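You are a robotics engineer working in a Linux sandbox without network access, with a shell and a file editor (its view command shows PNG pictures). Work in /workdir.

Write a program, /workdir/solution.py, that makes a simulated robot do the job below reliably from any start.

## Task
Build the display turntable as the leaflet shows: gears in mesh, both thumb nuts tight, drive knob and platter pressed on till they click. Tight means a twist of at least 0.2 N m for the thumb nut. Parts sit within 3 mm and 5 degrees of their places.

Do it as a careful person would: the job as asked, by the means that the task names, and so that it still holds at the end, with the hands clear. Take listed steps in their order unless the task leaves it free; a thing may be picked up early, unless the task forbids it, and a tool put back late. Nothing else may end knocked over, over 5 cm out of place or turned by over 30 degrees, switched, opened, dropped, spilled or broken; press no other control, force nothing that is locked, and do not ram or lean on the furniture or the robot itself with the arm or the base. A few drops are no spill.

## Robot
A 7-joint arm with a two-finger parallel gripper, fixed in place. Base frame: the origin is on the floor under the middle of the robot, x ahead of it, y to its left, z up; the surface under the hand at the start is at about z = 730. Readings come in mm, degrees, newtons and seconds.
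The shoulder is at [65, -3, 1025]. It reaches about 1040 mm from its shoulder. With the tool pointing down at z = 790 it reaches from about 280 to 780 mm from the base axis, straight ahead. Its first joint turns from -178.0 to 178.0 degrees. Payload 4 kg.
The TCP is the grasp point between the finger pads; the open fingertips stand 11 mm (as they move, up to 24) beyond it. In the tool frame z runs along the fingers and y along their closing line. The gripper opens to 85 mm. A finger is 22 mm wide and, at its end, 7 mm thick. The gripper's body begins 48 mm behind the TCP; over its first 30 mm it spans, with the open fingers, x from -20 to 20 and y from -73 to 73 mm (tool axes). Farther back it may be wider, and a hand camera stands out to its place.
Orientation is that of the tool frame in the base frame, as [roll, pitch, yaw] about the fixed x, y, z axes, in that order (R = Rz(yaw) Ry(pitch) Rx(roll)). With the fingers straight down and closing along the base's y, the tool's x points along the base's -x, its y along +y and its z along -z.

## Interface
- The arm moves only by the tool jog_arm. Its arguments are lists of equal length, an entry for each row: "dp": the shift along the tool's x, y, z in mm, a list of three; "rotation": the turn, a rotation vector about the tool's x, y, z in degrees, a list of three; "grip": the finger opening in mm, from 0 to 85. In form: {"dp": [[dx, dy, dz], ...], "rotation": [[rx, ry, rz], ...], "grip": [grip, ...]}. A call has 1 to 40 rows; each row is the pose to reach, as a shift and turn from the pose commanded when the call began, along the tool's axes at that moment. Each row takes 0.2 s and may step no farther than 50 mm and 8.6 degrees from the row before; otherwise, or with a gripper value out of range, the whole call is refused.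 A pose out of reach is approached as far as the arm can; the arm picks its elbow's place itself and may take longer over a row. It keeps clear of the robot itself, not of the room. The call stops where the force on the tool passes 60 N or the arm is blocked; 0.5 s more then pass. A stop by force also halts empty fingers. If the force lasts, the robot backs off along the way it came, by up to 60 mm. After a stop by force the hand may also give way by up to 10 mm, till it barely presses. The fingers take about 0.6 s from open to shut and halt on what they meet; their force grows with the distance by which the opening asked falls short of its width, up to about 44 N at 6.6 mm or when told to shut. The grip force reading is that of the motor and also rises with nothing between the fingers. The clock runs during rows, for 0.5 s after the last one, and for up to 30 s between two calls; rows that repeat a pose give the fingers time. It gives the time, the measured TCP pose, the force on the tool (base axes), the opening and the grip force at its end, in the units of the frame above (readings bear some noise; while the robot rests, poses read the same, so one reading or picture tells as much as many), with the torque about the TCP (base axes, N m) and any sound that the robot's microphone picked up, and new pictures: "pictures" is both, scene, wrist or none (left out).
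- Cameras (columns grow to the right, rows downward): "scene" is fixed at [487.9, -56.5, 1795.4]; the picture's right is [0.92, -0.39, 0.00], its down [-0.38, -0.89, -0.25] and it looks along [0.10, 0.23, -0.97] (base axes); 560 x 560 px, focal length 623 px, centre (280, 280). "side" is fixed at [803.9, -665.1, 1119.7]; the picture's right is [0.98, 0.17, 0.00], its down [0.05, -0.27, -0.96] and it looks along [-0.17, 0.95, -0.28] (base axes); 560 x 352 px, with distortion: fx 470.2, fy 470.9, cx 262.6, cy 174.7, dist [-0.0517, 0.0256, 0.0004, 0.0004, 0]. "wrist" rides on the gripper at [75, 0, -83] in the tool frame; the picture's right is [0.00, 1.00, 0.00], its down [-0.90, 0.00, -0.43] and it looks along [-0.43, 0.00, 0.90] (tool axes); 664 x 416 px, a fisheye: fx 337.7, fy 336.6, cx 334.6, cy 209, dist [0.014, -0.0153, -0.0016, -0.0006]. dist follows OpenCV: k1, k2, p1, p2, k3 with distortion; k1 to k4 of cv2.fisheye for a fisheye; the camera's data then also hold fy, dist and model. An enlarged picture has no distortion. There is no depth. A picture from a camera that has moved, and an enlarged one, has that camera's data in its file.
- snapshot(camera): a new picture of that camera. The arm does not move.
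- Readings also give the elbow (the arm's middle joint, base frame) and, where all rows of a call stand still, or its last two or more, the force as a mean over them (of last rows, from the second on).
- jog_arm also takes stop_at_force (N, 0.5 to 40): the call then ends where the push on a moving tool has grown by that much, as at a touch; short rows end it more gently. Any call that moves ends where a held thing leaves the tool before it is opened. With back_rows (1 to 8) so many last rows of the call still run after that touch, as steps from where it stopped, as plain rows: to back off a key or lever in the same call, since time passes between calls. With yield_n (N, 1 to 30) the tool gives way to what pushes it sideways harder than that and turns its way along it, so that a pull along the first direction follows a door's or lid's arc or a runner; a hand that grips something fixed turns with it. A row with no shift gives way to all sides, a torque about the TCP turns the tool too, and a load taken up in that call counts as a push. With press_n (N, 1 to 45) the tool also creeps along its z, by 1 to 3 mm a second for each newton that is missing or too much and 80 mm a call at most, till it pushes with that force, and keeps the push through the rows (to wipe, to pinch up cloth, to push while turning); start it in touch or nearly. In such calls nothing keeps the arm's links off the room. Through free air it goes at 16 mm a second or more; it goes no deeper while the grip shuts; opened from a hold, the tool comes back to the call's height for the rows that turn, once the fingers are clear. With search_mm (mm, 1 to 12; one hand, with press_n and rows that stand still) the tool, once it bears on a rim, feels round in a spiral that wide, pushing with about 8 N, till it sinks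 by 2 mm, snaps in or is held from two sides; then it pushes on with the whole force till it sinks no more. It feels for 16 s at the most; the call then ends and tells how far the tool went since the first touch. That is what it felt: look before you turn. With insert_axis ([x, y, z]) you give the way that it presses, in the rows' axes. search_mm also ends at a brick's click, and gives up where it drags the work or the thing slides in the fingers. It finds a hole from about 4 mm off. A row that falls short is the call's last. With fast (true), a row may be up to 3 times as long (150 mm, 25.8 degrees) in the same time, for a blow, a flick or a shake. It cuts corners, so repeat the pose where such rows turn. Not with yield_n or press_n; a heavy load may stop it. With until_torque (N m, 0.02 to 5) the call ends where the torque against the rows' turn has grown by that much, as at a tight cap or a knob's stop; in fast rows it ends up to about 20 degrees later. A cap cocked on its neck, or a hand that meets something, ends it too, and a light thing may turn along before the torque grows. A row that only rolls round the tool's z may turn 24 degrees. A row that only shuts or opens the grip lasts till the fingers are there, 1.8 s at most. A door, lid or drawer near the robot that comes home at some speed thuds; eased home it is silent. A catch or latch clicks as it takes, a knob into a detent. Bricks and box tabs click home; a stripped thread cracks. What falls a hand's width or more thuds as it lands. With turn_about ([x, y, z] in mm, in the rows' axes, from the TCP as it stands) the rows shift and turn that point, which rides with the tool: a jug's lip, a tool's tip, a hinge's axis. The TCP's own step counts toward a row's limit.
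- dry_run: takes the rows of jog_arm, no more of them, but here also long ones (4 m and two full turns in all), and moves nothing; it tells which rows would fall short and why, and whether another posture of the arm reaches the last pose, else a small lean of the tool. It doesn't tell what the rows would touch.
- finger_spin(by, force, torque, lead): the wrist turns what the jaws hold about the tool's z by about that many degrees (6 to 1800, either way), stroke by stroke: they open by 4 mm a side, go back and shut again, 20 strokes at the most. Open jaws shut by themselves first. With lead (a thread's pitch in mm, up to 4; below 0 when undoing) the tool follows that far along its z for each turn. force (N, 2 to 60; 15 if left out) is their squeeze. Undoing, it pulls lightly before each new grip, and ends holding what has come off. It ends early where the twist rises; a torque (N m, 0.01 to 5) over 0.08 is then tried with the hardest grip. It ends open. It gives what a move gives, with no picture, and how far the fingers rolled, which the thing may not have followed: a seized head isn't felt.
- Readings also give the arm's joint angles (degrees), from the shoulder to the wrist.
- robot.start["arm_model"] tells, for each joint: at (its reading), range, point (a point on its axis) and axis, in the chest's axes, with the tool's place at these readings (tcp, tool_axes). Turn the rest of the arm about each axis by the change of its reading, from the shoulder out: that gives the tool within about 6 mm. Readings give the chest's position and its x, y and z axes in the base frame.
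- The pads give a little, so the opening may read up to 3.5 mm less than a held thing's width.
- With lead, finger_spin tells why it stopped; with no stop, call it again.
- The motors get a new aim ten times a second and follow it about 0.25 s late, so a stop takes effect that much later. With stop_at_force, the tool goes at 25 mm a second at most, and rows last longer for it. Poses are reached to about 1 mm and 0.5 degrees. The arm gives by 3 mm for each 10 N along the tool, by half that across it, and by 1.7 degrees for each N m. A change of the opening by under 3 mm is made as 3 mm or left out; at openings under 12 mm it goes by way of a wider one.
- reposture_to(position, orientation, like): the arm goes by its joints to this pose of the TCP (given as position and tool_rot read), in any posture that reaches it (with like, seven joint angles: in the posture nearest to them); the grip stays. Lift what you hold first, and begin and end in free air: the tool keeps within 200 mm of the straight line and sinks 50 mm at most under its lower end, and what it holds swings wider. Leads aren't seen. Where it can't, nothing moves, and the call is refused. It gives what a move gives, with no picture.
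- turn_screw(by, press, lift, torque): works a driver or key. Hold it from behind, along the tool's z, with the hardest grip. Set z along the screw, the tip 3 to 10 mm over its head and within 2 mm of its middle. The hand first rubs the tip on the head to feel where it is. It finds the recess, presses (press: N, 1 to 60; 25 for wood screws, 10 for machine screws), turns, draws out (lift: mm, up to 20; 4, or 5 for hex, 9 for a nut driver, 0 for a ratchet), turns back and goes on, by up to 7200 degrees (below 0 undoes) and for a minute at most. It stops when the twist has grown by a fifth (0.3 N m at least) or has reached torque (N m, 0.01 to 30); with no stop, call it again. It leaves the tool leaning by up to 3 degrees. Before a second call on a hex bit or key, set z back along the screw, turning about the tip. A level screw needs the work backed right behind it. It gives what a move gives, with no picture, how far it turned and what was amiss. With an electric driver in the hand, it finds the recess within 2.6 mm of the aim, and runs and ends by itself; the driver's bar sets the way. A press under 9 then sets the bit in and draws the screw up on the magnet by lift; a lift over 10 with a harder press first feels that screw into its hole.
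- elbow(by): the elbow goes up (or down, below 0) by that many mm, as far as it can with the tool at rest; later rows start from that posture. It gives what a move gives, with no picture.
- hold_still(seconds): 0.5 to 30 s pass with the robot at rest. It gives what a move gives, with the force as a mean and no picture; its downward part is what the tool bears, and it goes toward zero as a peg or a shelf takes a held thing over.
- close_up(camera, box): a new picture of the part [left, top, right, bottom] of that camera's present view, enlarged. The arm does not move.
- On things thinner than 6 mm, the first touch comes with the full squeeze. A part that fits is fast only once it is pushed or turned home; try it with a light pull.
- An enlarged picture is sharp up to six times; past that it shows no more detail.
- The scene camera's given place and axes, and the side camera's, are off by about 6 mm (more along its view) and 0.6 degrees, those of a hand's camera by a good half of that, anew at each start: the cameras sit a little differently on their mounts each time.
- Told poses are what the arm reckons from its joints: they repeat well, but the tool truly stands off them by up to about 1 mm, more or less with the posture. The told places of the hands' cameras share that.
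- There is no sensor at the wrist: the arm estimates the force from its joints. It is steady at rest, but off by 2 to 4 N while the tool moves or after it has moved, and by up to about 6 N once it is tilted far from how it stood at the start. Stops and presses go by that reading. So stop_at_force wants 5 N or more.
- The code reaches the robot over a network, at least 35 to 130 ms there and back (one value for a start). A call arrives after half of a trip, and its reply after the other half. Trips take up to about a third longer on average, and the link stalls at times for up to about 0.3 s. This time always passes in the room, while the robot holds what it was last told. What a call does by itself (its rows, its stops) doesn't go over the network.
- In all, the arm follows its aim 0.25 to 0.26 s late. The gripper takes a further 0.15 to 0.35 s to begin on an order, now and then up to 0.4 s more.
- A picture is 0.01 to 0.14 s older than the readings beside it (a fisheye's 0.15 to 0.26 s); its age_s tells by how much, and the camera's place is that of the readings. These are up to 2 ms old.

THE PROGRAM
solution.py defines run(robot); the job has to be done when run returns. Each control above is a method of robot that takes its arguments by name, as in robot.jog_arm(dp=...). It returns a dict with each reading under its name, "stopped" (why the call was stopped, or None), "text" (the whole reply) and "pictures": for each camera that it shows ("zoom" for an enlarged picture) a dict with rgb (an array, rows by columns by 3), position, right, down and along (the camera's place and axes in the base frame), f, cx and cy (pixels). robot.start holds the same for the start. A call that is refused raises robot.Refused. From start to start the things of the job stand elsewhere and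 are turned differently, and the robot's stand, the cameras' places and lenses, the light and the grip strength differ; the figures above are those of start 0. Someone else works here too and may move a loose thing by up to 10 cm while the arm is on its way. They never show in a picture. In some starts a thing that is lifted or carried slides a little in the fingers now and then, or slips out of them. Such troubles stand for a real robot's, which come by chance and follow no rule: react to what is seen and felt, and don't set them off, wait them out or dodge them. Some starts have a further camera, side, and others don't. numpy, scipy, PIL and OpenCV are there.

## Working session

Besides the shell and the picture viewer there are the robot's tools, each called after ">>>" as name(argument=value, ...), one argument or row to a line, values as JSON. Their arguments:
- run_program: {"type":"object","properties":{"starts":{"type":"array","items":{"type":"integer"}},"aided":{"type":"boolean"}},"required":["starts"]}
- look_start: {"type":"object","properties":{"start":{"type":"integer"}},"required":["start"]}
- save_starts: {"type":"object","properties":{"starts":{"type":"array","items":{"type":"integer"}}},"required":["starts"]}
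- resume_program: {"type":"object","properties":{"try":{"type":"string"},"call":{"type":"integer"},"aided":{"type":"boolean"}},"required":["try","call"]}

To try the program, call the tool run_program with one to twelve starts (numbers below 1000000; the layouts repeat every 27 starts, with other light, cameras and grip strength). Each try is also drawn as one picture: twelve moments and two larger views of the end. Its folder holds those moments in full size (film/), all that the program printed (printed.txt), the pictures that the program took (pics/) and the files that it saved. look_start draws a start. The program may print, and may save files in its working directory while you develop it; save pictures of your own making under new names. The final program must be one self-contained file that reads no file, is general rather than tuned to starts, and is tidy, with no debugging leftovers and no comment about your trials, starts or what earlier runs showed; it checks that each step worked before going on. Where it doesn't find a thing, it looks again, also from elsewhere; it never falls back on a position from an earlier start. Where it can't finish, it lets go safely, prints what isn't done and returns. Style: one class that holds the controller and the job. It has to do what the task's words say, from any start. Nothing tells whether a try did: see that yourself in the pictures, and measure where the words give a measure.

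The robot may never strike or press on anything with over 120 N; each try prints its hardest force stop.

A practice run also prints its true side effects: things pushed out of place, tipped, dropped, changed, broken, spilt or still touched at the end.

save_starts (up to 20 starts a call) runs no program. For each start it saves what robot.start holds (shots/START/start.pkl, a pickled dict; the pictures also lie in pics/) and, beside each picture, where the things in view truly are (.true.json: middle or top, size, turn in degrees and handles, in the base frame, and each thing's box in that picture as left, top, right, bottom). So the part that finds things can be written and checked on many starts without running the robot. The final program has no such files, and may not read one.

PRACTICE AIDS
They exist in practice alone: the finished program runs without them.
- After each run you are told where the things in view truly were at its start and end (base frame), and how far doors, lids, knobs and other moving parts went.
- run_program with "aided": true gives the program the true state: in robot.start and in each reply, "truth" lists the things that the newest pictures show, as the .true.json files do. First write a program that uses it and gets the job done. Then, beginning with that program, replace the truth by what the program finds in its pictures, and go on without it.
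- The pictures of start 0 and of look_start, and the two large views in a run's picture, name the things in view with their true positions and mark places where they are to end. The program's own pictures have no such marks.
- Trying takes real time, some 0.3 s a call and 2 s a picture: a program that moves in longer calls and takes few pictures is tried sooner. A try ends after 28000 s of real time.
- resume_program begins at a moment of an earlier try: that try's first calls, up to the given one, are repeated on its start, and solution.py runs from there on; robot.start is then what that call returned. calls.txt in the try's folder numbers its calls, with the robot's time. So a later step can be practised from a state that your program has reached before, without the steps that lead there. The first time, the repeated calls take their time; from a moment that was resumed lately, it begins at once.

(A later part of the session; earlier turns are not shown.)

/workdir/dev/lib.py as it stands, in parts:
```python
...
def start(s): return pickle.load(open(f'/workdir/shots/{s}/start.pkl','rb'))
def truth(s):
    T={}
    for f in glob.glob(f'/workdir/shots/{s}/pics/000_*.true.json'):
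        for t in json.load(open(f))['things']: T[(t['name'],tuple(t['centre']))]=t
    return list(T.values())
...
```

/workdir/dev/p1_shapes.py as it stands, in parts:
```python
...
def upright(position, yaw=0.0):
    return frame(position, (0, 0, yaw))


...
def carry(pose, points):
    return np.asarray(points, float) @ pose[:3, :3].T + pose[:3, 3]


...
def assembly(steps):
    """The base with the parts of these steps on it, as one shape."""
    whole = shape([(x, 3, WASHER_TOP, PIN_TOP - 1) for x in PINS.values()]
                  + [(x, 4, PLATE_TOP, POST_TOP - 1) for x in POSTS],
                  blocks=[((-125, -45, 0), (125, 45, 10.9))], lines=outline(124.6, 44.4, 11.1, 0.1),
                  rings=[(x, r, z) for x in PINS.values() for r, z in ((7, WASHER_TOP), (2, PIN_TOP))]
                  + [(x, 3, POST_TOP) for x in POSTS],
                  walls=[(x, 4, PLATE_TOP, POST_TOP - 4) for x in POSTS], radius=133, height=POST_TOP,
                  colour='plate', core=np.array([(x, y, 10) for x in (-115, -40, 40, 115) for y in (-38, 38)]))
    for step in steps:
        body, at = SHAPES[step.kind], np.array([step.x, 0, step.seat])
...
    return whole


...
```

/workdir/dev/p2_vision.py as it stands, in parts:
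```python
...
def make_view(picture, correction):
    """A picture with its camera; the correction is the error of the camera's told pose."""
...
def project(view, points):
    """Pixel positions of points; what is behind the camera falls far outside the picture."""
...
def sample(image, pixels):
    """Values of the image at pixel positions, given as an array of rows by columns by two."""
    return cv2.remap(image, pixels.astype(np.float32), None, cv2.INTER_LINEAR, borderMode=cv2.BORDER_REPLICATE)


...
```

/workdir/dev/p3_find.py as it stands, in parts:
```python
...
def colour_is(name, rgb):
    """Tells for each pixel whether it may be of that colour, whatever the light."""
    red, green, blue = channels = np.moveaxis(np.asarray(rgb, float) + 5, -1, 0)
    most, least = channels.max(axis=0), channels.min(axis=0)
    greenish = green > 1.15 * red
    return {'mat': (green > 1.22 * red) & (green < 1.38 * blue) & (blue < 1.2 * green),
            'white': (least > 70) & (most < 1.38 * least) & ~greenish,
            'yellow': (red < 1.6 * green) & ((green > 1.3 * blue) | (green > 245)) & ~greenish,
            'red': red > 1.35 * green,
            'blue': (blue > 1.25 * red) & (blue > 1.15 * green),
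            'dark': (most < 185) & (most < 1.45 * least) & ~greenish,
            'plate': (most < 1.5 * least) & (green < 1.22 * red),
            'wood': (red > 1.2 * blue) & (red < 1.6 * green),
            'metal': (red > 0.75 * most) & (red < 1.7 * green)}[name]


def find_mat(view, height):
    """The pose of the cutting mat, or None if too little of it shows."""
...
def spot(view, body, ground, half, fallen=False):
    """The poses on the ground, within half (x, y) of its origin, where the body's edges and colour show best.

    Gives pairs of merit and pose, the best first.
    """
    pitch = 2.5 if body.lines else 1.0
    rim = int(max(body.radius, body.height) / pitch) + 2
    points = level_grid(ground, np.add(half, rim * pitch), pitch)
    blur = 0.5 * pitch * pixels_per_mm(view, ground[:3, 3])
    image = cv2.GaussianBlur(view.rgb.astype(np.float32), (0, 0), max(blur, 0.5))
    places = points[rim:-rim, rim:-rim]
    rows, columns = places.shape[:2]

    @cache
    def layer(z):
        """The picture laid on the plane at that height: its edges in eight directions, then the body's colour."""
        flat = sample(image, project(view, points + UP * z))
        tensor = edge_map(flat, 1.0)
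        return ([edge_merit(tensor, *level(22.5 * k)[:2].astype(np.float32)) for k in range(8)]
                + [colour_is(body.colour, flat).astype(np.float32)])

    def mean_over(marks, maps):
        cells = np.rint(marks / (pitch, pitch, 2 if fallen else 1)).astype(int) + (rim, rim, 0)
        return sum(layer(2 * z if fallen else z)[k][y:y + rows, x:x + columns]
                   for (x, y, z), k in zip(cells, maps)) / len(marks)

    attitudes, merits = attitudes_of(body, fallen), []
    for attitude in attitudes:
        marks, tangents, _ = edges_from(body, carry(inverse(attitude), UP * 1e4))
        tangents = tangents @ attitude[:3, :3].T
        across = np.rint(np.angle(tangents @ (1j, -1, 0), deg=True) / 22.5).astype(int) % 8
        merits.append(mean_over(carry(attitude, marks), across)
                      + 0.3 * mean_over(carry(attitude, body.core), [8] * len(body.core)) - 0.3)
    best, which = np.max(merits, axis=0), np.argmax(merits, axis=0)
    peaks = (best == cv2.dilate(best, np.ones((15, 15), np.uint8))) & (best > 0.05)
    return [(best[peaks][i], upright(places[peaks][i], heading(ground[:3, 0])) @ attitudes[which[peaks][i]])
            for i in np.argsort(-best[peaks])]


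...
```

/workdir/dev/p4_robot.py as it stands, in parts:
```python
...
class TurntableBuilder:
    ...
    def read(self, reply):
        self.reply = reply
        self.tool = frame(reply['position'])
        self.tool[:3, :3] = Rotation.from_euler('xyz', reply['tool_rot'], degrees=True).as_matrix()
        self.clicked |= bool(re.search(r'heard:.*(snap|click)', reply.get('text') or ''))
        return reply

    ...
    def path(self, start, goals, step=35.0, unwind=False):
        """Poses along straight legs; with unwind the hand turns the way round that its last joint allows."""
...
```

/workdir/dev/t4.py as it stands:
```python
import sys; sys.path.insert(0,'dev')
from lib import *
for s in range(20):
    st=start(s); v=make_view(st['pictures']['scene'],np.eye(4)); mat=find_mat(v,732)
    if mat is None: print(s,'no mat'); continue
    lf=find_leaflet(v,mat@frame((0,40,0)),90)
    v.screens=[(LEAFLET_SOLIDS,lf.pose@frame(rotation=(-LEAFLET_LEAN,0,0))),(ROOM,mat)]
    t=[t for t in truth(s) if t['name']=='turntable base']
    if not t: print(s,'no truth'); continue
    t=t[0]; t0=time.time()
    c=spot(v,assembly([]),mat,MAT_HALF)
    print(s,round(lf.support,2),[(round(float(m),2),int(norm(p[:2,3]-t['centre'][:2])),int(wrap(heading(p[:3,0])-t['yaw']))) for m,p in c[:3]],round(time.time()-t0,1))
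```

```bash
cd /workdir; python3 - <<'EOF'
p='/workdir/dev/p3_find.py'; s=open(p).read()
old=s[s.index("        cells = np.rint(marks"):s.index("    attitudes, merits =")]
new='''        cells = np.rint(marks / (pitch, pitch, storey)).astype(int) + (rim, rim, 0)
        picks = np.unique(cells // (2, 2, 1), axis=0, return_index=True)[1]
        return sum(layer(storey * z)[k][y:y + rows, x:x + columns]
                   for (x, y, z), k in zip(cells[picks], maps[picks])) / len(picks)

'''
s=s.replace(old,new)
s=s.replace("    pitch = 2.5 if body.lines else 1.0\n","    pitch, storey = 2.5 if body.lines else 1.0, 2 if fallen else 1\n")
s=s.replace("[8] * len(body.core))","np.full(len(body.core), 8))")
s=s.replace("'plate': (most < 1.5 * least) & (green < 1.22 * red),","'plate': (most < 200) & (most < 1.5 * least) & (green < 1.22 * red),")
open(p,'w').write(s)
EOF
python3 dev/t4.py;  python3 dev/t2.py 2 3 4 11 18 | cut -c1-200
```

```text
0 0.81 [(0.46, 13, 0), (0.39, 127, 162), (0.36, 291, -107)] 1.4
1 0.84 [(0.44, 8, 1), (0.39, 144, -9), (0.36, 201, -151)] 1.4
2 0.85 [(0.43, 202, -12), (0.4, 311, -40), (0.4, 7, 0)] 1.4
3 0.83 [(0.41, 12, -1), (0.36, 334, -21), (0.34, 16, -179)] 1.6
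4 0.5 [(0.56, 6, 0), (0.43, 52, 177), (0.39, 224, -2)] 1.5
5 0.85 [(0.41, 12, 0), (0.38, 220, -157), (0.36, 174, -47)] 1.4
6 0.8 [(0.45, 14, 1), (0.44, 136, 143), (0.38, 107, -6)] 1.5
7 0.83 [(0.5, 8, 0), (0.38, 204, 25), (0.36, 153, 168)] 1.5
8 0.83 [(0.65, 17, -2), (0.43, 305, 0), (0.42, 94, 0)] 1.5
9 0.64 [(0.57, 17, -1), (0.45, 74, -3), (0.38, 229, 176)] 1.5
10 0.62 [(0.51, 7, 0), (0.46, 250, 177), (0.38, 215, -2)] 1.5
11 0.82 [(0.4, 202, 146), (0.39, 188, 89), (0.38, 234, -113)] 1.5
12 0.88 [(0.48, 173, -12), (0.42, 280, 35), (0.41, 5, 0)] 1.5
13 0.94 [(0.43, 9, 0), (0.39, 208, -2), (0.37, 265, -149)] 1.5
14 0.72 [(0.64, 8, 0), (0.4, 314, 12), (0.39, 286, 7)] 1.4
15 0.89 [(0.44, 4, 0), (0.36, 383, 90), (0.35, 266, 40)] 1.4
16 0.76 [(0.44, 10, 1), (0.4, 159, -16), (0.38, 206, 23)] 1.5
17 0.64 [(0.45, 2, 0), (0.36, 254, 60), (0.35, 222, -147)] 1.5
18 0.92 [(0.47, 3, 0), (0.39, 215, -2), (0.37, 232, 165)] 1.5
19 0.85 [(0.42, 9, 0), (0.39, 257, 15), (0.35, 182, -4)] 1.5
6.1 5.6 6.2 6.2 6.0 5.3 5.2 6.1 5.3 6.8 6.3 6.2 6.0 5.8 6.3 7.2 5.7 6.5 7.4 7.4 6.4 5.9 6.3 6.8 6.2 
bridge bar TRUE [(0.58, 1.0, 0), (0.85, 0.6, 0), (0.85, 1.0, 0), (0.86, 1.0, 0), (0.87, 1.0, 0), (0.87, 1.0, 0), (0.89, 0.69, 0)] 
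    FALSE m [(0.62, 0.49, 1), (0.61, 0.51, 1), (0.61, 0.44, 1), (0.61, 0.42, 1), (0.61, 0.36, 1), (0.61, 0.28, 1)] L [(0.59, 0.57, 0), (0.61, 0.51, 1), (0.62, 0.49, 1), (0.61, 0.44, 1)] 93
platter TRUE [(0.48, 0.69, 0), (0.49, 0.93, 0), (0.49, 0.96, 0), (0.62, 0.73, 0), (0.67, 0.98, 0), (0.72, 0.7, 0), (0.74, 0.6, 0)] 
    FALSE m [(0.26, 0.32, 1), (0.24, 0.21, 1), (0.23, 0.22, 0), (0.21, 0.26, 2), (0.21, 0.26, 2), (0.21, 0.23, 1)] L [(0.07, 0.36, 1), (0.06, 0.33, 2), (0.26, 0.32, 1), (0.06, 0.27, 1)] 50
white gear TRUE [(0.29, 0.46, 0), (0.29, 0.54, 0), (0.39, 1.0, 0), (0.4, 0.76, 0), (0.44, 0.62, 0), (0.44, 0.92, 0), (0.54, 0.94, 0)] 
    FALSE m [(0.4, 0.3, 0), (0.28, 0.27, 0), (0.27, 0.25, 0), (0.27, 0.23, 1), (0.27, 0.22, 1), (0.27, 0.18, 0)] L [(0.4, 0.3, 0), (0.25, 0.29, 0), (0.22, 0.27, 3), (0.24, 0.27, 3)] 83
yellow gear TRUE [(0.55, 1.0, 0), (0.65, 0.97, 0), (0.66, 0.7, 0), (0.69, 0.69, 0), (0.7, 1.0, 0), (0.73, 1.0, 0), (0.75, 1.0, 0)] 
    FALSE m [(0.48, 0.22, 0), (0.47, 0.21, 0), (0.47, 0.21, 0), (0.47, 0.2, 0), (0.42, 0.19, 1), (0.42, 0.18, 0)] L [(0.31, 0.37, 3), (0.38, 0.36, 0), (0.27, 0.35, 3), (0.27, 0.31, 2)] 93
red gear TRUE [(0.39, 0.93, 0), (0.42, 0.82, 0), (0.42, 0.9, 0), (0.44, 0.81, 0), (0.44, 0.89, 0), (0.44, 0.95, 0), (0.49, 0.88, 0)] 
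    FALSE m [(0.45, 0.15, 0), (0.39, 0.25, 0), (0.37, 0.13, 1), (0.3, 0.27, 1), (0.29, 0.17, 0), (0.29, 0.16, 2)] L [(0.3, 0.27, 1), (0.19, 0.25, 3), (0.39, 0.25, 0), (0.28, 0.24, 1)] 27
drive knob TRUE [(0.28, 0.93, 0), (0.61, 0.85, 0), (0.63, 0.82, 0), (0.63, 0.88, 0), (0.68, 0.9, 0), (0.68, 0.96, 0), (0.75, 0.89, 0)] 
    FALSE m [(0.26, 0.4, 0), (0.24, 0.36, 1), (0.23, 0.4, 0)] L [(0.23, 0.4, 0), (0.26, 0.4, 0), (0.24, 0.36, 1)] 3
model mount TRUE [(0.4, 0.83, 0), (0.51, 0.83, 0), (0.59, 0.89, 0), (0.61, 0.77, 0), (0.61, 0.87, 0), (0.8, 0.9, 0)] 
    FALSE m [(0.5, 0.44, 1), (0.49, 0.38, 0), (0.47, 0.57, 0), (0.47, 0.32, 0), (0.44, 0.34, 1), (0.43, 0.37, 0)] L [(0.25, 0.57, 2), (0.47, 0.57, 0), (0.26, 0.54, 3), (0.26, 0.51, 3)] 94
thumb nut TRUE [(0.5, 0.97, 1), (0.66, 0.7, 1), (0.66, 0.92, 1), (0.69, 0.92, 0), (0.73, 0.93, 0), (0.73, 0.96, 0), (0.76, 0.9, 0)] 
    FALSE m [(0.47, 0.38, 0), (0.46, 0.35, 2), (0.45, 0.38, 0), (0.44, 0.41, 0), (0.44, 0.37, 2), (0.42, 0.54, 0)] L [(0.34, 0.55, 0), (0.38, 0.55, 0), (0.42, 0.54, 0), (0.3, 0.52, 3)] 83
spacer TRUE [(0.56, 0.99, 1), (0.57, 0.83, 1), (0.58, 0.93, 0), (0.59, 0.98, 0), (0.62, 0.92, 0), (0.62, 0.94, 0), (0.63, 0.83, 0)] 
    FALSE m [(0.32, 0.43, 0), (0.31, 0.4, 0), (0.3, 0.36, 2), (0.29, 0.47, 3), (0.29, 0.42, 1), (0.29, 0.41, 0)] L [(0.19, 0.58, 3), (0.25, 0.54, 1), (0.25, 0.54, 1), (0.28, 0.54, 1)] 80
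```

```bash
cd /workdir; python3 - <<'EOF'
p='/workdir/dev/p1_shapes.py'; s=open(p).read()
s=s.replace("core=np.array([(x, y, 10) for x in (-115, -40, 40, 115) for y in (-38, 38)]))","core=np.array([(x, y, 10) for x in range(-120, 121, 20) for y in (-38, 38)]))")
open(p,'w').write(s)
EOF
cat > dev/t5.py <<'EOF'
import sys; sys.path.insert(0,'dev')
from lib import *
for s in range(20):
    st=start(s); v=make_view(st['pictures']['scene'],np.eye(4)); mat=find_mat(v,732)
    t=[t for t in truth(s) if t['name']=='turntable base'][0]
    P=upright((*t['centre'][:2],732),t['yaw'])
    c=sample(v.smooth,project(v,carry(P,np.array([(x,y,11) for x in range(-100,101,10) for y in (-20,20)])))[None])[0]
    m=sample(v.smooth,project(v,carry(mat,np.array([(x,y,0) for x in range(-300,301,30) for y in (-200,-100)])))[None])[0]
    a=np.median(c,0)+5;b=np.median(m,0)+5
    print(s,a.round(),(a[1]/a[0]).round(2),(a.max()/a.min()).round(2),colour_is('plate',c).mean().round(2),b.round(),(b[1]/b[0]).round(2))
EOF
python3 dev/t5.py; python3 dev/t4.py
```

```text
0 [129. 126. 122.] 0.97 1.06 1.0 [ 90. 125. 118.] 1.39
1 [111. 115. 116.] 1.03 1.04 1.0 [ 80. 119. 114.] 1.49
2 [ 96. 100. 102.] 1.04 1.06 1.0 [ 72. 107. 105.] 1.48
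3 [141. 140. 136.] 0.99 1.04 1.0 [103. 145. 135.] 1.4
4 [120. 120. 121.] 1.0 1.01 1.0 [ 79. 116. 113.] 1.47
5 [104. 111. 117.] 1.07 1.13 0.98 [ 79. 123. 122.] 1.56
6 [123. 122. 123.] 0.99 1.01 1.0 [ 86. 124. 119.] 1.45
7 [123. 121. 116.] 0.99 1.06 1.0 [ 75. 110. 101.] 1.46
8 [139. 142. 141.] 1.02 1.02 0.93 [ 85. 125. 121.] 1.48
9 [119. 122. 121.] 1.02 1.02 0.98 [ 79. 119. 115.] 1.51
10 [114. 118. 120.] 1.03 1.05 1.0 [ 79. 110. 107.] 1.4
11 [116. 116. 118.] 1.0 1.02 0.83 [ 81. 119. 114.] 1.47
12 [86. 86. 82.] 1.0 1.04 1.0 [ 78. 110. 100.] 1.42
13 [118. 114. 111.] 0.97 1.06 1.0 [ 88. 123. 114.] 1.4
14 [108. 109. 107.] 1.01 1.01 1.0 [ 81. 115. 110.] 1.42
15 [122. 126. 129.] 1.04 1.06 1.0 [ 89. 132. 128.] 1.49
16 [108. 115. 120.] 1.07 1.11 1.0 [ 80. 124. 123.] 1.55
17 [100. 100.  99.] 1.0 1.02 1.0 [ 77. 112. 104.] 1.46
18 [116. 114. 113.] 0.98 1.03 1.0 [ 79. 111. 101.] 1.4
19 [113. 115. 118.] 1.02 1.04 1.0 [ 83. 118. 116.] 1.43
0 0.81 [(0.46, 13, 0), (0.37, 126, 162), (0.31, 264, -110)] 1.7
1 0.84 [(0.44, 8, 1), (0.39, 162, 171), (0.37, 201, -151)] 1.6
2 0.85 [(0.41, 191, -5), (0.4, 7, 0), (0.39, 302, -40)] 1.6
3 0.83 [(0.39, 12, 1), (0.38, 16, -179), (0.29, 152, -8)] 1.7
4 0.5 [(0.56, 6, 0), (0.41, 52, 177), (0.39, 216, 172)] 1.6
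5 0.85 [(0.41, 12, 0), (0.34, 236, -160), (0.33, 240, -30)] 1.5
6 0.8 [(0.44, 14, 1), (0.39, 138, 143), (0.34, 172, -118)] 1.6
7 0.83 [(0.49, 8, 0), (0.33, 272, -4), (0.33, 178, -1)] 1.6
8 0.83 [(0.62, 17, -2), (0.4, 94, 0), (0.39, 254, -4)] 1.7
9 0.64 [(0.57, 17, -1), (0.42, 74, -3), (0.42, 39, 179)] 1.7
10 0.62 [(0.49, 7, 0), (0.48, 250, 177), (0.39, 26, 180)] 1.7
11 0.82 [(0.41, 204, -28), (0.4, 171, -145), (0.38, 148, 34)] 1.6
12 0.88 [(0.43, 171, -12), (0.41, 5, 0), (0.37, 178, 140)] 1.6
13 0.94 [(0.42, 9, 2), (0.34, 269, 32), (0.33, 414, 15)] 1.6
14 0.72 [(0.64, 8, 0), (0.37, 314, 12), (0.36, 174, 0)] 1.6
15 0.89 [(0.42, 7, 0), (0.38, 22, -2), (0.34, 217, -4)] 1.5
16 0.76 [(0.42, 10, 1), (0.37, 209, -156), (0.35, 152, 163)] 1.5
17 0.64 [(0.45, 2, 0), (0.34, 219, -147), (0.33, 161, -12)] 1.6
18 0.92 [(0.47, 3, 0), (0.38, 215, -2), (0.37, 19, 0)] 1.6
19 0.85 [(0.41, 9, 0), (0.35, 406, -1), (0.33, 257, 18)] 1.7
```

```bash
cd /workdir; ls; ls dev; wc -l dev/p*.py dev/devhook.py; cat dev/mk.sh; cat dev/devhook.py
```

```text
__pycache__
dev
dev_bak1
pics
runs
shots
solution.py
start0
common.py
devhook.py
e1.py
e2.py
e3.py
e4.py
e5.py
e6.py
e7.py
e8.py
fitbase.py
fitbase2.py
fitparts.py
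geo.py
lib.py
mk.sh
mont.py
old_p4.py
p1_shapes.py
p2_vision.py
p3_find.py
p4_robot.py
show.py
slides.py
t1.py
t2.py
t3.py
t4.py
t5.py
  272 dev/p1_shapes.py
  193 dev/p2_vision.py
  159 dev/p3_find.py
  699 dev/p4_robot.py
   30 dev/devhook.py
 1353 total
#!/bin/bash
cd /workdir; cat dev/p1_shapes.py dev/p2_vision.py dev/p3_find.py dev/p4_robot.py dev/devhook.py "$@" > solution.py; python3 -m py_compile solution.py && python3 -m pyflakes solution.py 2>/dev/null | grep -v redefinition


import pickle as _pk
def _fmt(x):
    if isinstance(x, SimpleNamespace) and hasattr(x, 'support'):
        return f'<{_fmt(x.pose)} sup {x.support:.2f} n {x.count}>'
    if isinstance(x, np.ndarray) and x.shape == (4, 4):
        z = x[:3, 2] * np.sign(x[2, 2])
        return f'({x[0,3]:.2f} {x[1,3]:.2f} {x[2,3]:.2f} | yaw {heading(x[:3,0]):.2f} tip {np.degrees(z[0]):.2f} {np.degrees(z[1]):.2f})'
    if isinstance(x, (float, np.floating)): return f'{x:.2f}'
    if isinstance(x, np.ndarray): return str(np.round(x.astype(float), 2 if np.abs(x).max() < 30 else 0).tolist())
    return str(x)
_STD = ('clock','position','tool_rot','force','torque','opening','grasp_force','joint angles','elbow','chest position','chest axes','mean force',"joints allow a turn about the tool's z of",'stops so far','strokes')
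class _Spy:
    def __init__(s, robot):
        s._r = robot; s.start = robot.start; s.Refused = robot.Refused; s.n = 0; s.truth = robot.start.get('truth')
    def __getattr__(s, name):
        def call(**kw):
            r = getattr(s._r, name)(**kw); s.n += 1; s.last = r.get('pictures')
            if r.get('truth'): s.truth = r['truth']
            if 'position' in r:
                extra = [l[:70] for l in r['text'].split('\n') if l.split(':')[0] not in _STD]
                opt = {k: (len(v) if k == 'dp' else v[-1] if k == 'grip' else v) for k, v in kw.items() if k != 'rotation'}
                print(f"  #{s.n} {name} {' '.join(f'{k}={_fmt(v)}' for k, v in opt.items())} -> {r['position']} F{r['force']} Tz{r['torque'][2]} w{r['opening']} q{np.round(r['joint angles']).astype(int).tolist()} t{r['clock']}", extra or '')
            return r
        return call
def _note(self, *a): print(f'[{self.robot.n}]', *[_fmt(x) for x in a])
TurntableBuilder.note = _note
def run(robot):
    TurntableBuilder(_Spy(robot)).build()
```

```bash
cd /workdir; cat dev/p1_shapes.py
```

```text
"""Builds the display turntable in the order of its leaflet.

Lengths are in mm, angles in degrees and poses are 4 x 4 matrices in the robot's base frame.
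Things are found and measured by fitting their outlines to the edges in the pictures.
"""
import re
from functools import cache
from itertools import islice
from types import SimpleNamespace

import cv2
import numpy as np
from scipy.optimize import least_squares
from scipy.spatial.transform import Rotation

# ---------------------------------------------------------------- geometry

UP = np.array([0.0, 0.0, 1.0])
inverse, norm = np.linalg.inv, np.linalg.norm


def frame(position=(0, 0, 0), rotation=(0, 0, 0)):
    """A pose from a position and a rotation vector."""
    pose = np.eye(4)
    pose[:3, :3] = Rotation.from_rotvec(rotation, degrees=True).as_matrix()
    pose[:3, 3] = position
    return pose


def upright(position, yaw=0.0):
    return frame(position, (0, 0, yaw))


def shifted(pose, by):
    return frame(by) @ pose


def carry(pose, points):
    return np.asarray(points, float) @ pose[:3, :3].T + pose[:3, 3]


def rotation_of(pose):
    return Rotation.from_matrix(pose[:3, :3]).as_rotvec(degrees=True)


def heading(vector):
    return float(np.degrees(np.arctan2(vector[1], vector[0])))


def level(azimuth):
    return np.array([np.cos(np.radians(azimuth)), np.sin(np.radians(azimuth)), 0.0])


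def unit(vectors):
    return vectors / np.maximum(norm(vectors, axis=-1, keepdims=True), 1e-9)


def wrap(angle, period=360.0):
    return (angle + period / 2) % period - period / 2


def swing(start, end):
    """The shortest rotation vector that takes one direction to another."""
    axis = np.cross(start, end)
    return unit(axis) * np.degrees(np.arctan2(norm(axis), np.dot(start, end)))


def tilt_of(pose):
    return float(norm(swing(UP, pose[:3, 2])))


def hand_pose(position, yaw, lean=(0, 0, 0)):
    """The tool pointing down with its camera towards yaw, then leant by a rotation vector."""
    return frame(position, lean) @ upright((0, 0, 0), yaw) @ frame(rotation=(180, 0, 0))


def yaw_and_lean(pose):
    lean = swing(-UP, pose[:3, 2])
    return heading((frame(rotation=-lean) @ pose)[:3, 0]), lean


def lean_towards(azimuth, tilt):
    return level(azimuth - 90) * tilt


def circle(radius, count):
    angles = np.linspace(0, 2 * np.pi, count, endpoint=False)
    return radius * np.column_stack([np.cos(angles), np.sin(angles), np.zeros(count)])


def lowest(body, pose):
    return carry(pose, body.hull)[:, 2].min()


def distance_to(body, pose, points):
    """The distance of each point from the body's solids; below zero inside them."""
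    local = carry(inverse(pose), points)
    excess = [np.column_stack([np.hypot(local[:, 0] - x, local[:, 1]) - radius,
                               np.maximum(z0 - local[:, 2], local[:, 2] - z1)])
              for x, radius, z0, z1 in body.drums]
    excess += [np.maximum(np.subtract(low, local), local - high) for low, high in body.blocks]
    return np.min([norm(np.maximum(e, 0), axis=1) + np.minimum(e.max(axis=1), 0) for e in excess], axis=0)


def hidden_by(body, pose, points, eye):
    """Tells for each point whether the body stands between it and the eye."""
    to_body = inverse(pose)
    start = carry(to_body, points)
    ray = carry(to_body, eye) - start
    ray[np.abs(ray) < 1e-9] = 1e-9
    hidden = np.zeros(len(start), bool)
    for x, radius, z0, z1 in body.drums:
        ends = np.clip(np.sort((np.array([z0 + 0.05, z1 - 0.05]) - start[:, 2:]) / ray[:, 2:]), 0, 1)
        offset, flat = start[:, :2] - (x, 0), ray[:, :2]
        nearest = np.clip(-(offset * flat).sum(1) / (flat * flat).sum(1), ends[:, 0], ends[:, 1])
        hidden |= (ends[:, 1] > ends[:, 0]) & (norm(offset + flat * nearest[:, None], axis=1) < radius - 0.12)
    for low, high in body.blocks:
        ends = np.sort(np.stack([(np.add(low, 0.05) - start) / ray, (np.add(high, -0.05) - start) / ray]), axis=0)
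        hidden |= np.maximum(ends[0].max(1), 0) < np.minimum(ends[1].min(1), 1)
    return hidden


# ---------------------------------------------------------------- the kit

POSTS = (-103.0, 103.0)
PINS = {'white gear': 29.0, 'yellow gear': -21.5, 'red gear': -57.0}
PLATE_TOP, WASHER_TOP, PIN_TOP, BAR_FOOT, BAR_TOP, POST_TOP, SHAFT_TOP = 12.0, 14.0, 30.0, 35.0, 44.0, 57.0, 58.0
THREAD_PITCH = 1.25

# Each step: the part, its x on the base, and the heights of its foot where it meets what it goes onto,
# where it comes to rest by itself, and in the finished turntable.
STEPS = [SimpleNamespace(kind=kind, x=x, mouth=mouth, rest=rest, seat=seat) for kind, x, mouth, rest, seat in (
    *((kind, x, PIN_TOP, WASHER_TOP, WASHER_TOP) for kind, x in PINS.items()),
    *(('spacer', x, POST_TOP, PLATE_TOP, PLATE_TOP) for x in POSTS),
    ('bridge bar', 0.0, SHAFT_TOP, BAR_FOOT, BAR_FOOT),
    *(('thumb nut', x, POST_TOP, 51.5, BAR_TOP) for x in POSTS),
    ('drive knob', PINS['red gear'], SHAFT_TOP, 47.4, 46.2),
    ('platter', PINS['white gear'], SHAFT_TOP, 47.4, 46.2),
    ('model mount', PINS['white gear'], 68.2, 52.2, 52.2))]
PUSH_FITS = ('drive knob', 'platter')


def shape(drums=(), blocks=(), rings=(), walls=(), lines=(), teeth=0, **more):
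    """A thing in its own frame, standing on z = 0 with everything round centred on the x axis.

    Solids: drums (x, radius, z0, z1) and blocks (low corner, high corner).
    Edges: rings (x, radius, z), walls (x, radius, z0, z1) and lines (start, end, weight).
    """
    return SimpleNamespace(drums=list(drums), blocks=list(blocks), rings=list(rings),
                           walls=list(walls), lines=list(lines), teeth=teeth, **more)


def outline(half_x, half_y, z, weight):
    corners = [(-half_x, -half_y, z), (half_x, -half_y, z), (half_x, half_y, z), (-half_x, half_y, z)]
    return [(corners[i - 1], corners[i], weight) for i in range(4)]


def part(radius, height, width, band, colour, face, topples=(), **edges):
    """A loose part.

    width, band: the fingers hold it across this width, between these two heights.
    face: the radius and height of a ring inside it that pictures show in its colour.
    topples: the tilts at which it comes to rest when it has fallen over.
    """
    body = shape(radius=radius, height=height, width=width, band=band, colour=colour, topples=topples, **edges)
    body.core = circle(face[0], 24) + UP * face[1]
    body.hull = np.vstack([circle(r, 16) + UP * z for _, r, *ends in body.drums for z in ends]
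                          + [np.linspace((low[0], y, low[2]), (high[0], y, low[2]), 15)
                             for low, high in body.blocks for y in (low[1], high[1])])
    return body


def gear(teeth, shaft, colour, topples):
    root, tip = 1.25 * teeth - 3.125, 1.25 * teeth + 2.5
    drums = [(0, tip, 0, 6), (0, root, 6, 8), (0, 9, 8, 20)]
    rings = [(0, root, 0), (0, 3.2, 0), (0, root, 8), (0, 9, 20)]
    walls = [(0, 9, 8, 20)]
    if shaft:
        drums += [(0, 6, 20, 31.2), (0, 4.5, 31.2, 42.8)]
        rings += [(0, 6, 31.2), (0, 4.5, 42.8), (0, 3.3, 44)]
        walls += [(0, 6, 20, 31.2), (0, 4.5, 31.2, 42.8)]
    else:
        rings += [(0, 3.2, 20)]
    return part(tip, 44 if shaft else 20, 18, (8, 20), colour, (root - 1.5, 6), topples,
                drums=drums, rings=rings, walls=walls, teeth=teeth)


SHAPES = {
    'bridge bar': part(119, 9, 32, (0, 9), 'wood', (10, 7), blocks=[((-118, -16, 0), (118, 16, 9))],
                       lines=outline(118, 16, 9, 0.5),
                       rings=[(x, 4.35, 9) for x in POSTS] + [(-57, 6.35, 9), (29, 6.35, 9)]),
    'platter': part(55, 22, 24, (6.5, 20), 'dark', (39, 4), drums=[(0, 55, 0, 6), (0, 12, 6, 20.5)],
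                    rings=[(0, r, 6) for r in (55, 48.75, 47.25, 30.75, 29.25)] + [(0, 10.6, 22)]),
    'white gear': gear(24, True, 'white', (127,)),
    'yellow gear': gear(16, False, 'yellow', (134,)),
    'red gear': gear(12, True, 'red', (109,)),
    'drive knob': part(18, 20, 36, (1.5, 17), 'blue', (13, 16), (90, 180), drums=[(0, 18, 0, 17), (0, 15, 17, 20)],
                       rings=[(0, 15, 20), (0, 18, 17), (0, 18, 0)], walls=[(0, 18, 0, 17)]),
    'model mount': part(16, 66, 32, (2.5, 19), 'metal', (11, 19), (90, 103),
                        drums=[(0, 16, 0, 19), (0, 4, 19, 58), (0, 6, 58, 63)],
                        rings=[(0, 16, 19), (0, 16, 0), (0, 6, 63), (0, 3, 66)],
                        walls=[(0, 16, 0, 19), (0, 4, 26, 56)]),
    'thumb nut': part(13, 13, 26, (1, 13), 'metal', (9, 10), (90, 180), drums=[(0, 11, 0, 4), (0, 13, 4, 13)],
                      rings=[(0, 13, 13), (0, 4.35, 13), (0, 13.1, 4), (0, 11, 0), (0, 4.35, 0)],
                      walls=[(0, 13, 4, 13)]),
    'spacer': part(9, 23, 18, (2, 23), 'dark', (6.7, 19), (90,), drums=[(0, 9, 0, 23)],
                   rings=[(0, r, z) for r in (9, 4.35) for z in (0, 23)], walls=[(0, 9, 0, 23)]),
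}


def assembly(steps):
    """The base with the parts of these steps on it, as one shape."""
    whole = shape([(x, 3, WASHER_TOP, PIN_TOP - 1) for x in PINS.values()]
                  + [(x, 4, PLATE_TOP, POST_TOP - 1) for x in POSTS],
                  blocks=[((-125, -45, 0), (125, 45, 10.9))], lines=outline(124.6, 44.4, 11.1, 0.1),
                  rings=[(x, r, z) for x in PINS.values() for r, z in ((7, WASHER_TOP), (2, PIN_TOP))]
                  + [(x, 3, POST_TOP) for x in POSTS],
                  walls=[(x, 4, PLATE_TOP, POST_TOP - 4) for x in POSTS], radius=133, height=POST_TOP,
                  colour='plate', core=np.array([(x, y, 10) for x in range(-120, 121, 20) for y in (-38, 38)]))
    for step in steps:
        body, at = SHAPES[step.kind], np.array([step.x, 0, step.seat])
        whole.drums += [(x + step.x, r, z0 + step.seat, z1 + step.seat) for x, r, z0, z1 in body.drums]
        whole.walls += [(x + step.x, r, z0 + step.seat, z1 + step.seat) for x, r, z0, z1 in body.walls]
        whole.rings += [(x + step.x, r, z + step.seat) for x, r, z in body.rings]
        whole.blocks += [(at + low, at + high) for low, high in body.blocks]
        whole.lines += [(at + start, at + end, weight) for start, end, weight in body.lines]
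        whole.height = max(whole.height, step.seat + body.height)
    return whole


# The mat's frame is at its middle, with y towards the wall. ROOM is the wall and the exhibits beside the mat.
MAT_HALF, MAT_THICKNESS, BENCH_TOP = np.array([337.0, 237.0]), 2.0, 730.0
ROOM = shape(blocks=[((-2000, 243, -50), (2000, 500, 2000)), ((-1200, 55, -50), (-432, 243, 170))])

# The leaflet's frame is at the middle of its foot. Its solids, sheet and stand, lean back from there.
LEAFLET_LEAN = 27.0
LEAFLET_SOLIDS = shape(blocks=[((-210, 0.2, 0), (210, 3, 297)), ((-180, 3, -200), (180, 300, 297))])
LEAFLET_EDGES = shape(lines=[((-210, 0, 0), (210, 0, 0), 1)] + [((x, 0, 0), (x, 135, 265), 1) for x in (-210, 210)])

# ---------------------------------------------------------------- the hand

CAMERA_POSE = frame((75, 0, -83), (0, -25.5, 0)) @ upright((0, 0, 0), 90)


def finger_reach(opening):
    """How far the fingertips stand beyond the TCP; the fingers swing forward as they shut."""
    return np.sqrt(57.15 ** 2 - (opening / 2 - 5.44) ** 2) - 32.7


def hand_shape(opening):
    """The gripper as it hides things from its own camera, in the tool frame."""
    gap, tip = opening / 2, finger_reach(opening)
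    blocks = [((-22, -45, -140), (22, 45, -55))]
    for low, high in (((-12, gap - 0.8, tip - 39), (12, gap + 14, tip + 1.5)),
                      ((-20, gap - 3, -60), (20, gap + 32, tip - 39))):
        blocks += [(low, high), ((low[0], -high[1], low[2]), (high[0], -low[1], high[2]))]
    return shape(blocks=blocks)


def hand_balls(opening):
    """The hand and wrist as balls (x, y, z, radius) in the tool frame."""
    gap, tip = opening / 2, finger_reach(opening)
    side = [(x, gap + r, tip - back, r) for back, r in ((4, 4), (12, 5), (21, 6.5), (31, 7))
            for x in (r - 11, 0, 11 - r)]
    side += [(x, y, z, 13) for x in (-7, 7)
             for y, z in ((gap + 17, tip - 48), (gap / 2 + 38, tip / 2 - 60), (50 + gap / 4, -78))]
    side += [(0, 22, -76, 24), (52, 28, -148, 23)]
    middle = [(-44, 0, -97, 27), (81, 0, -95, 26), (50, 0, -115, 14)]
    middle += [(0, 0, z, 42) for z in (-115, -145, -175, -205)] + [(0, 0, z, 52) for z in (-250, -310)]
    return np.array(side + [(x, -y, z, r) for x, y, z, r in side] + middle)
```

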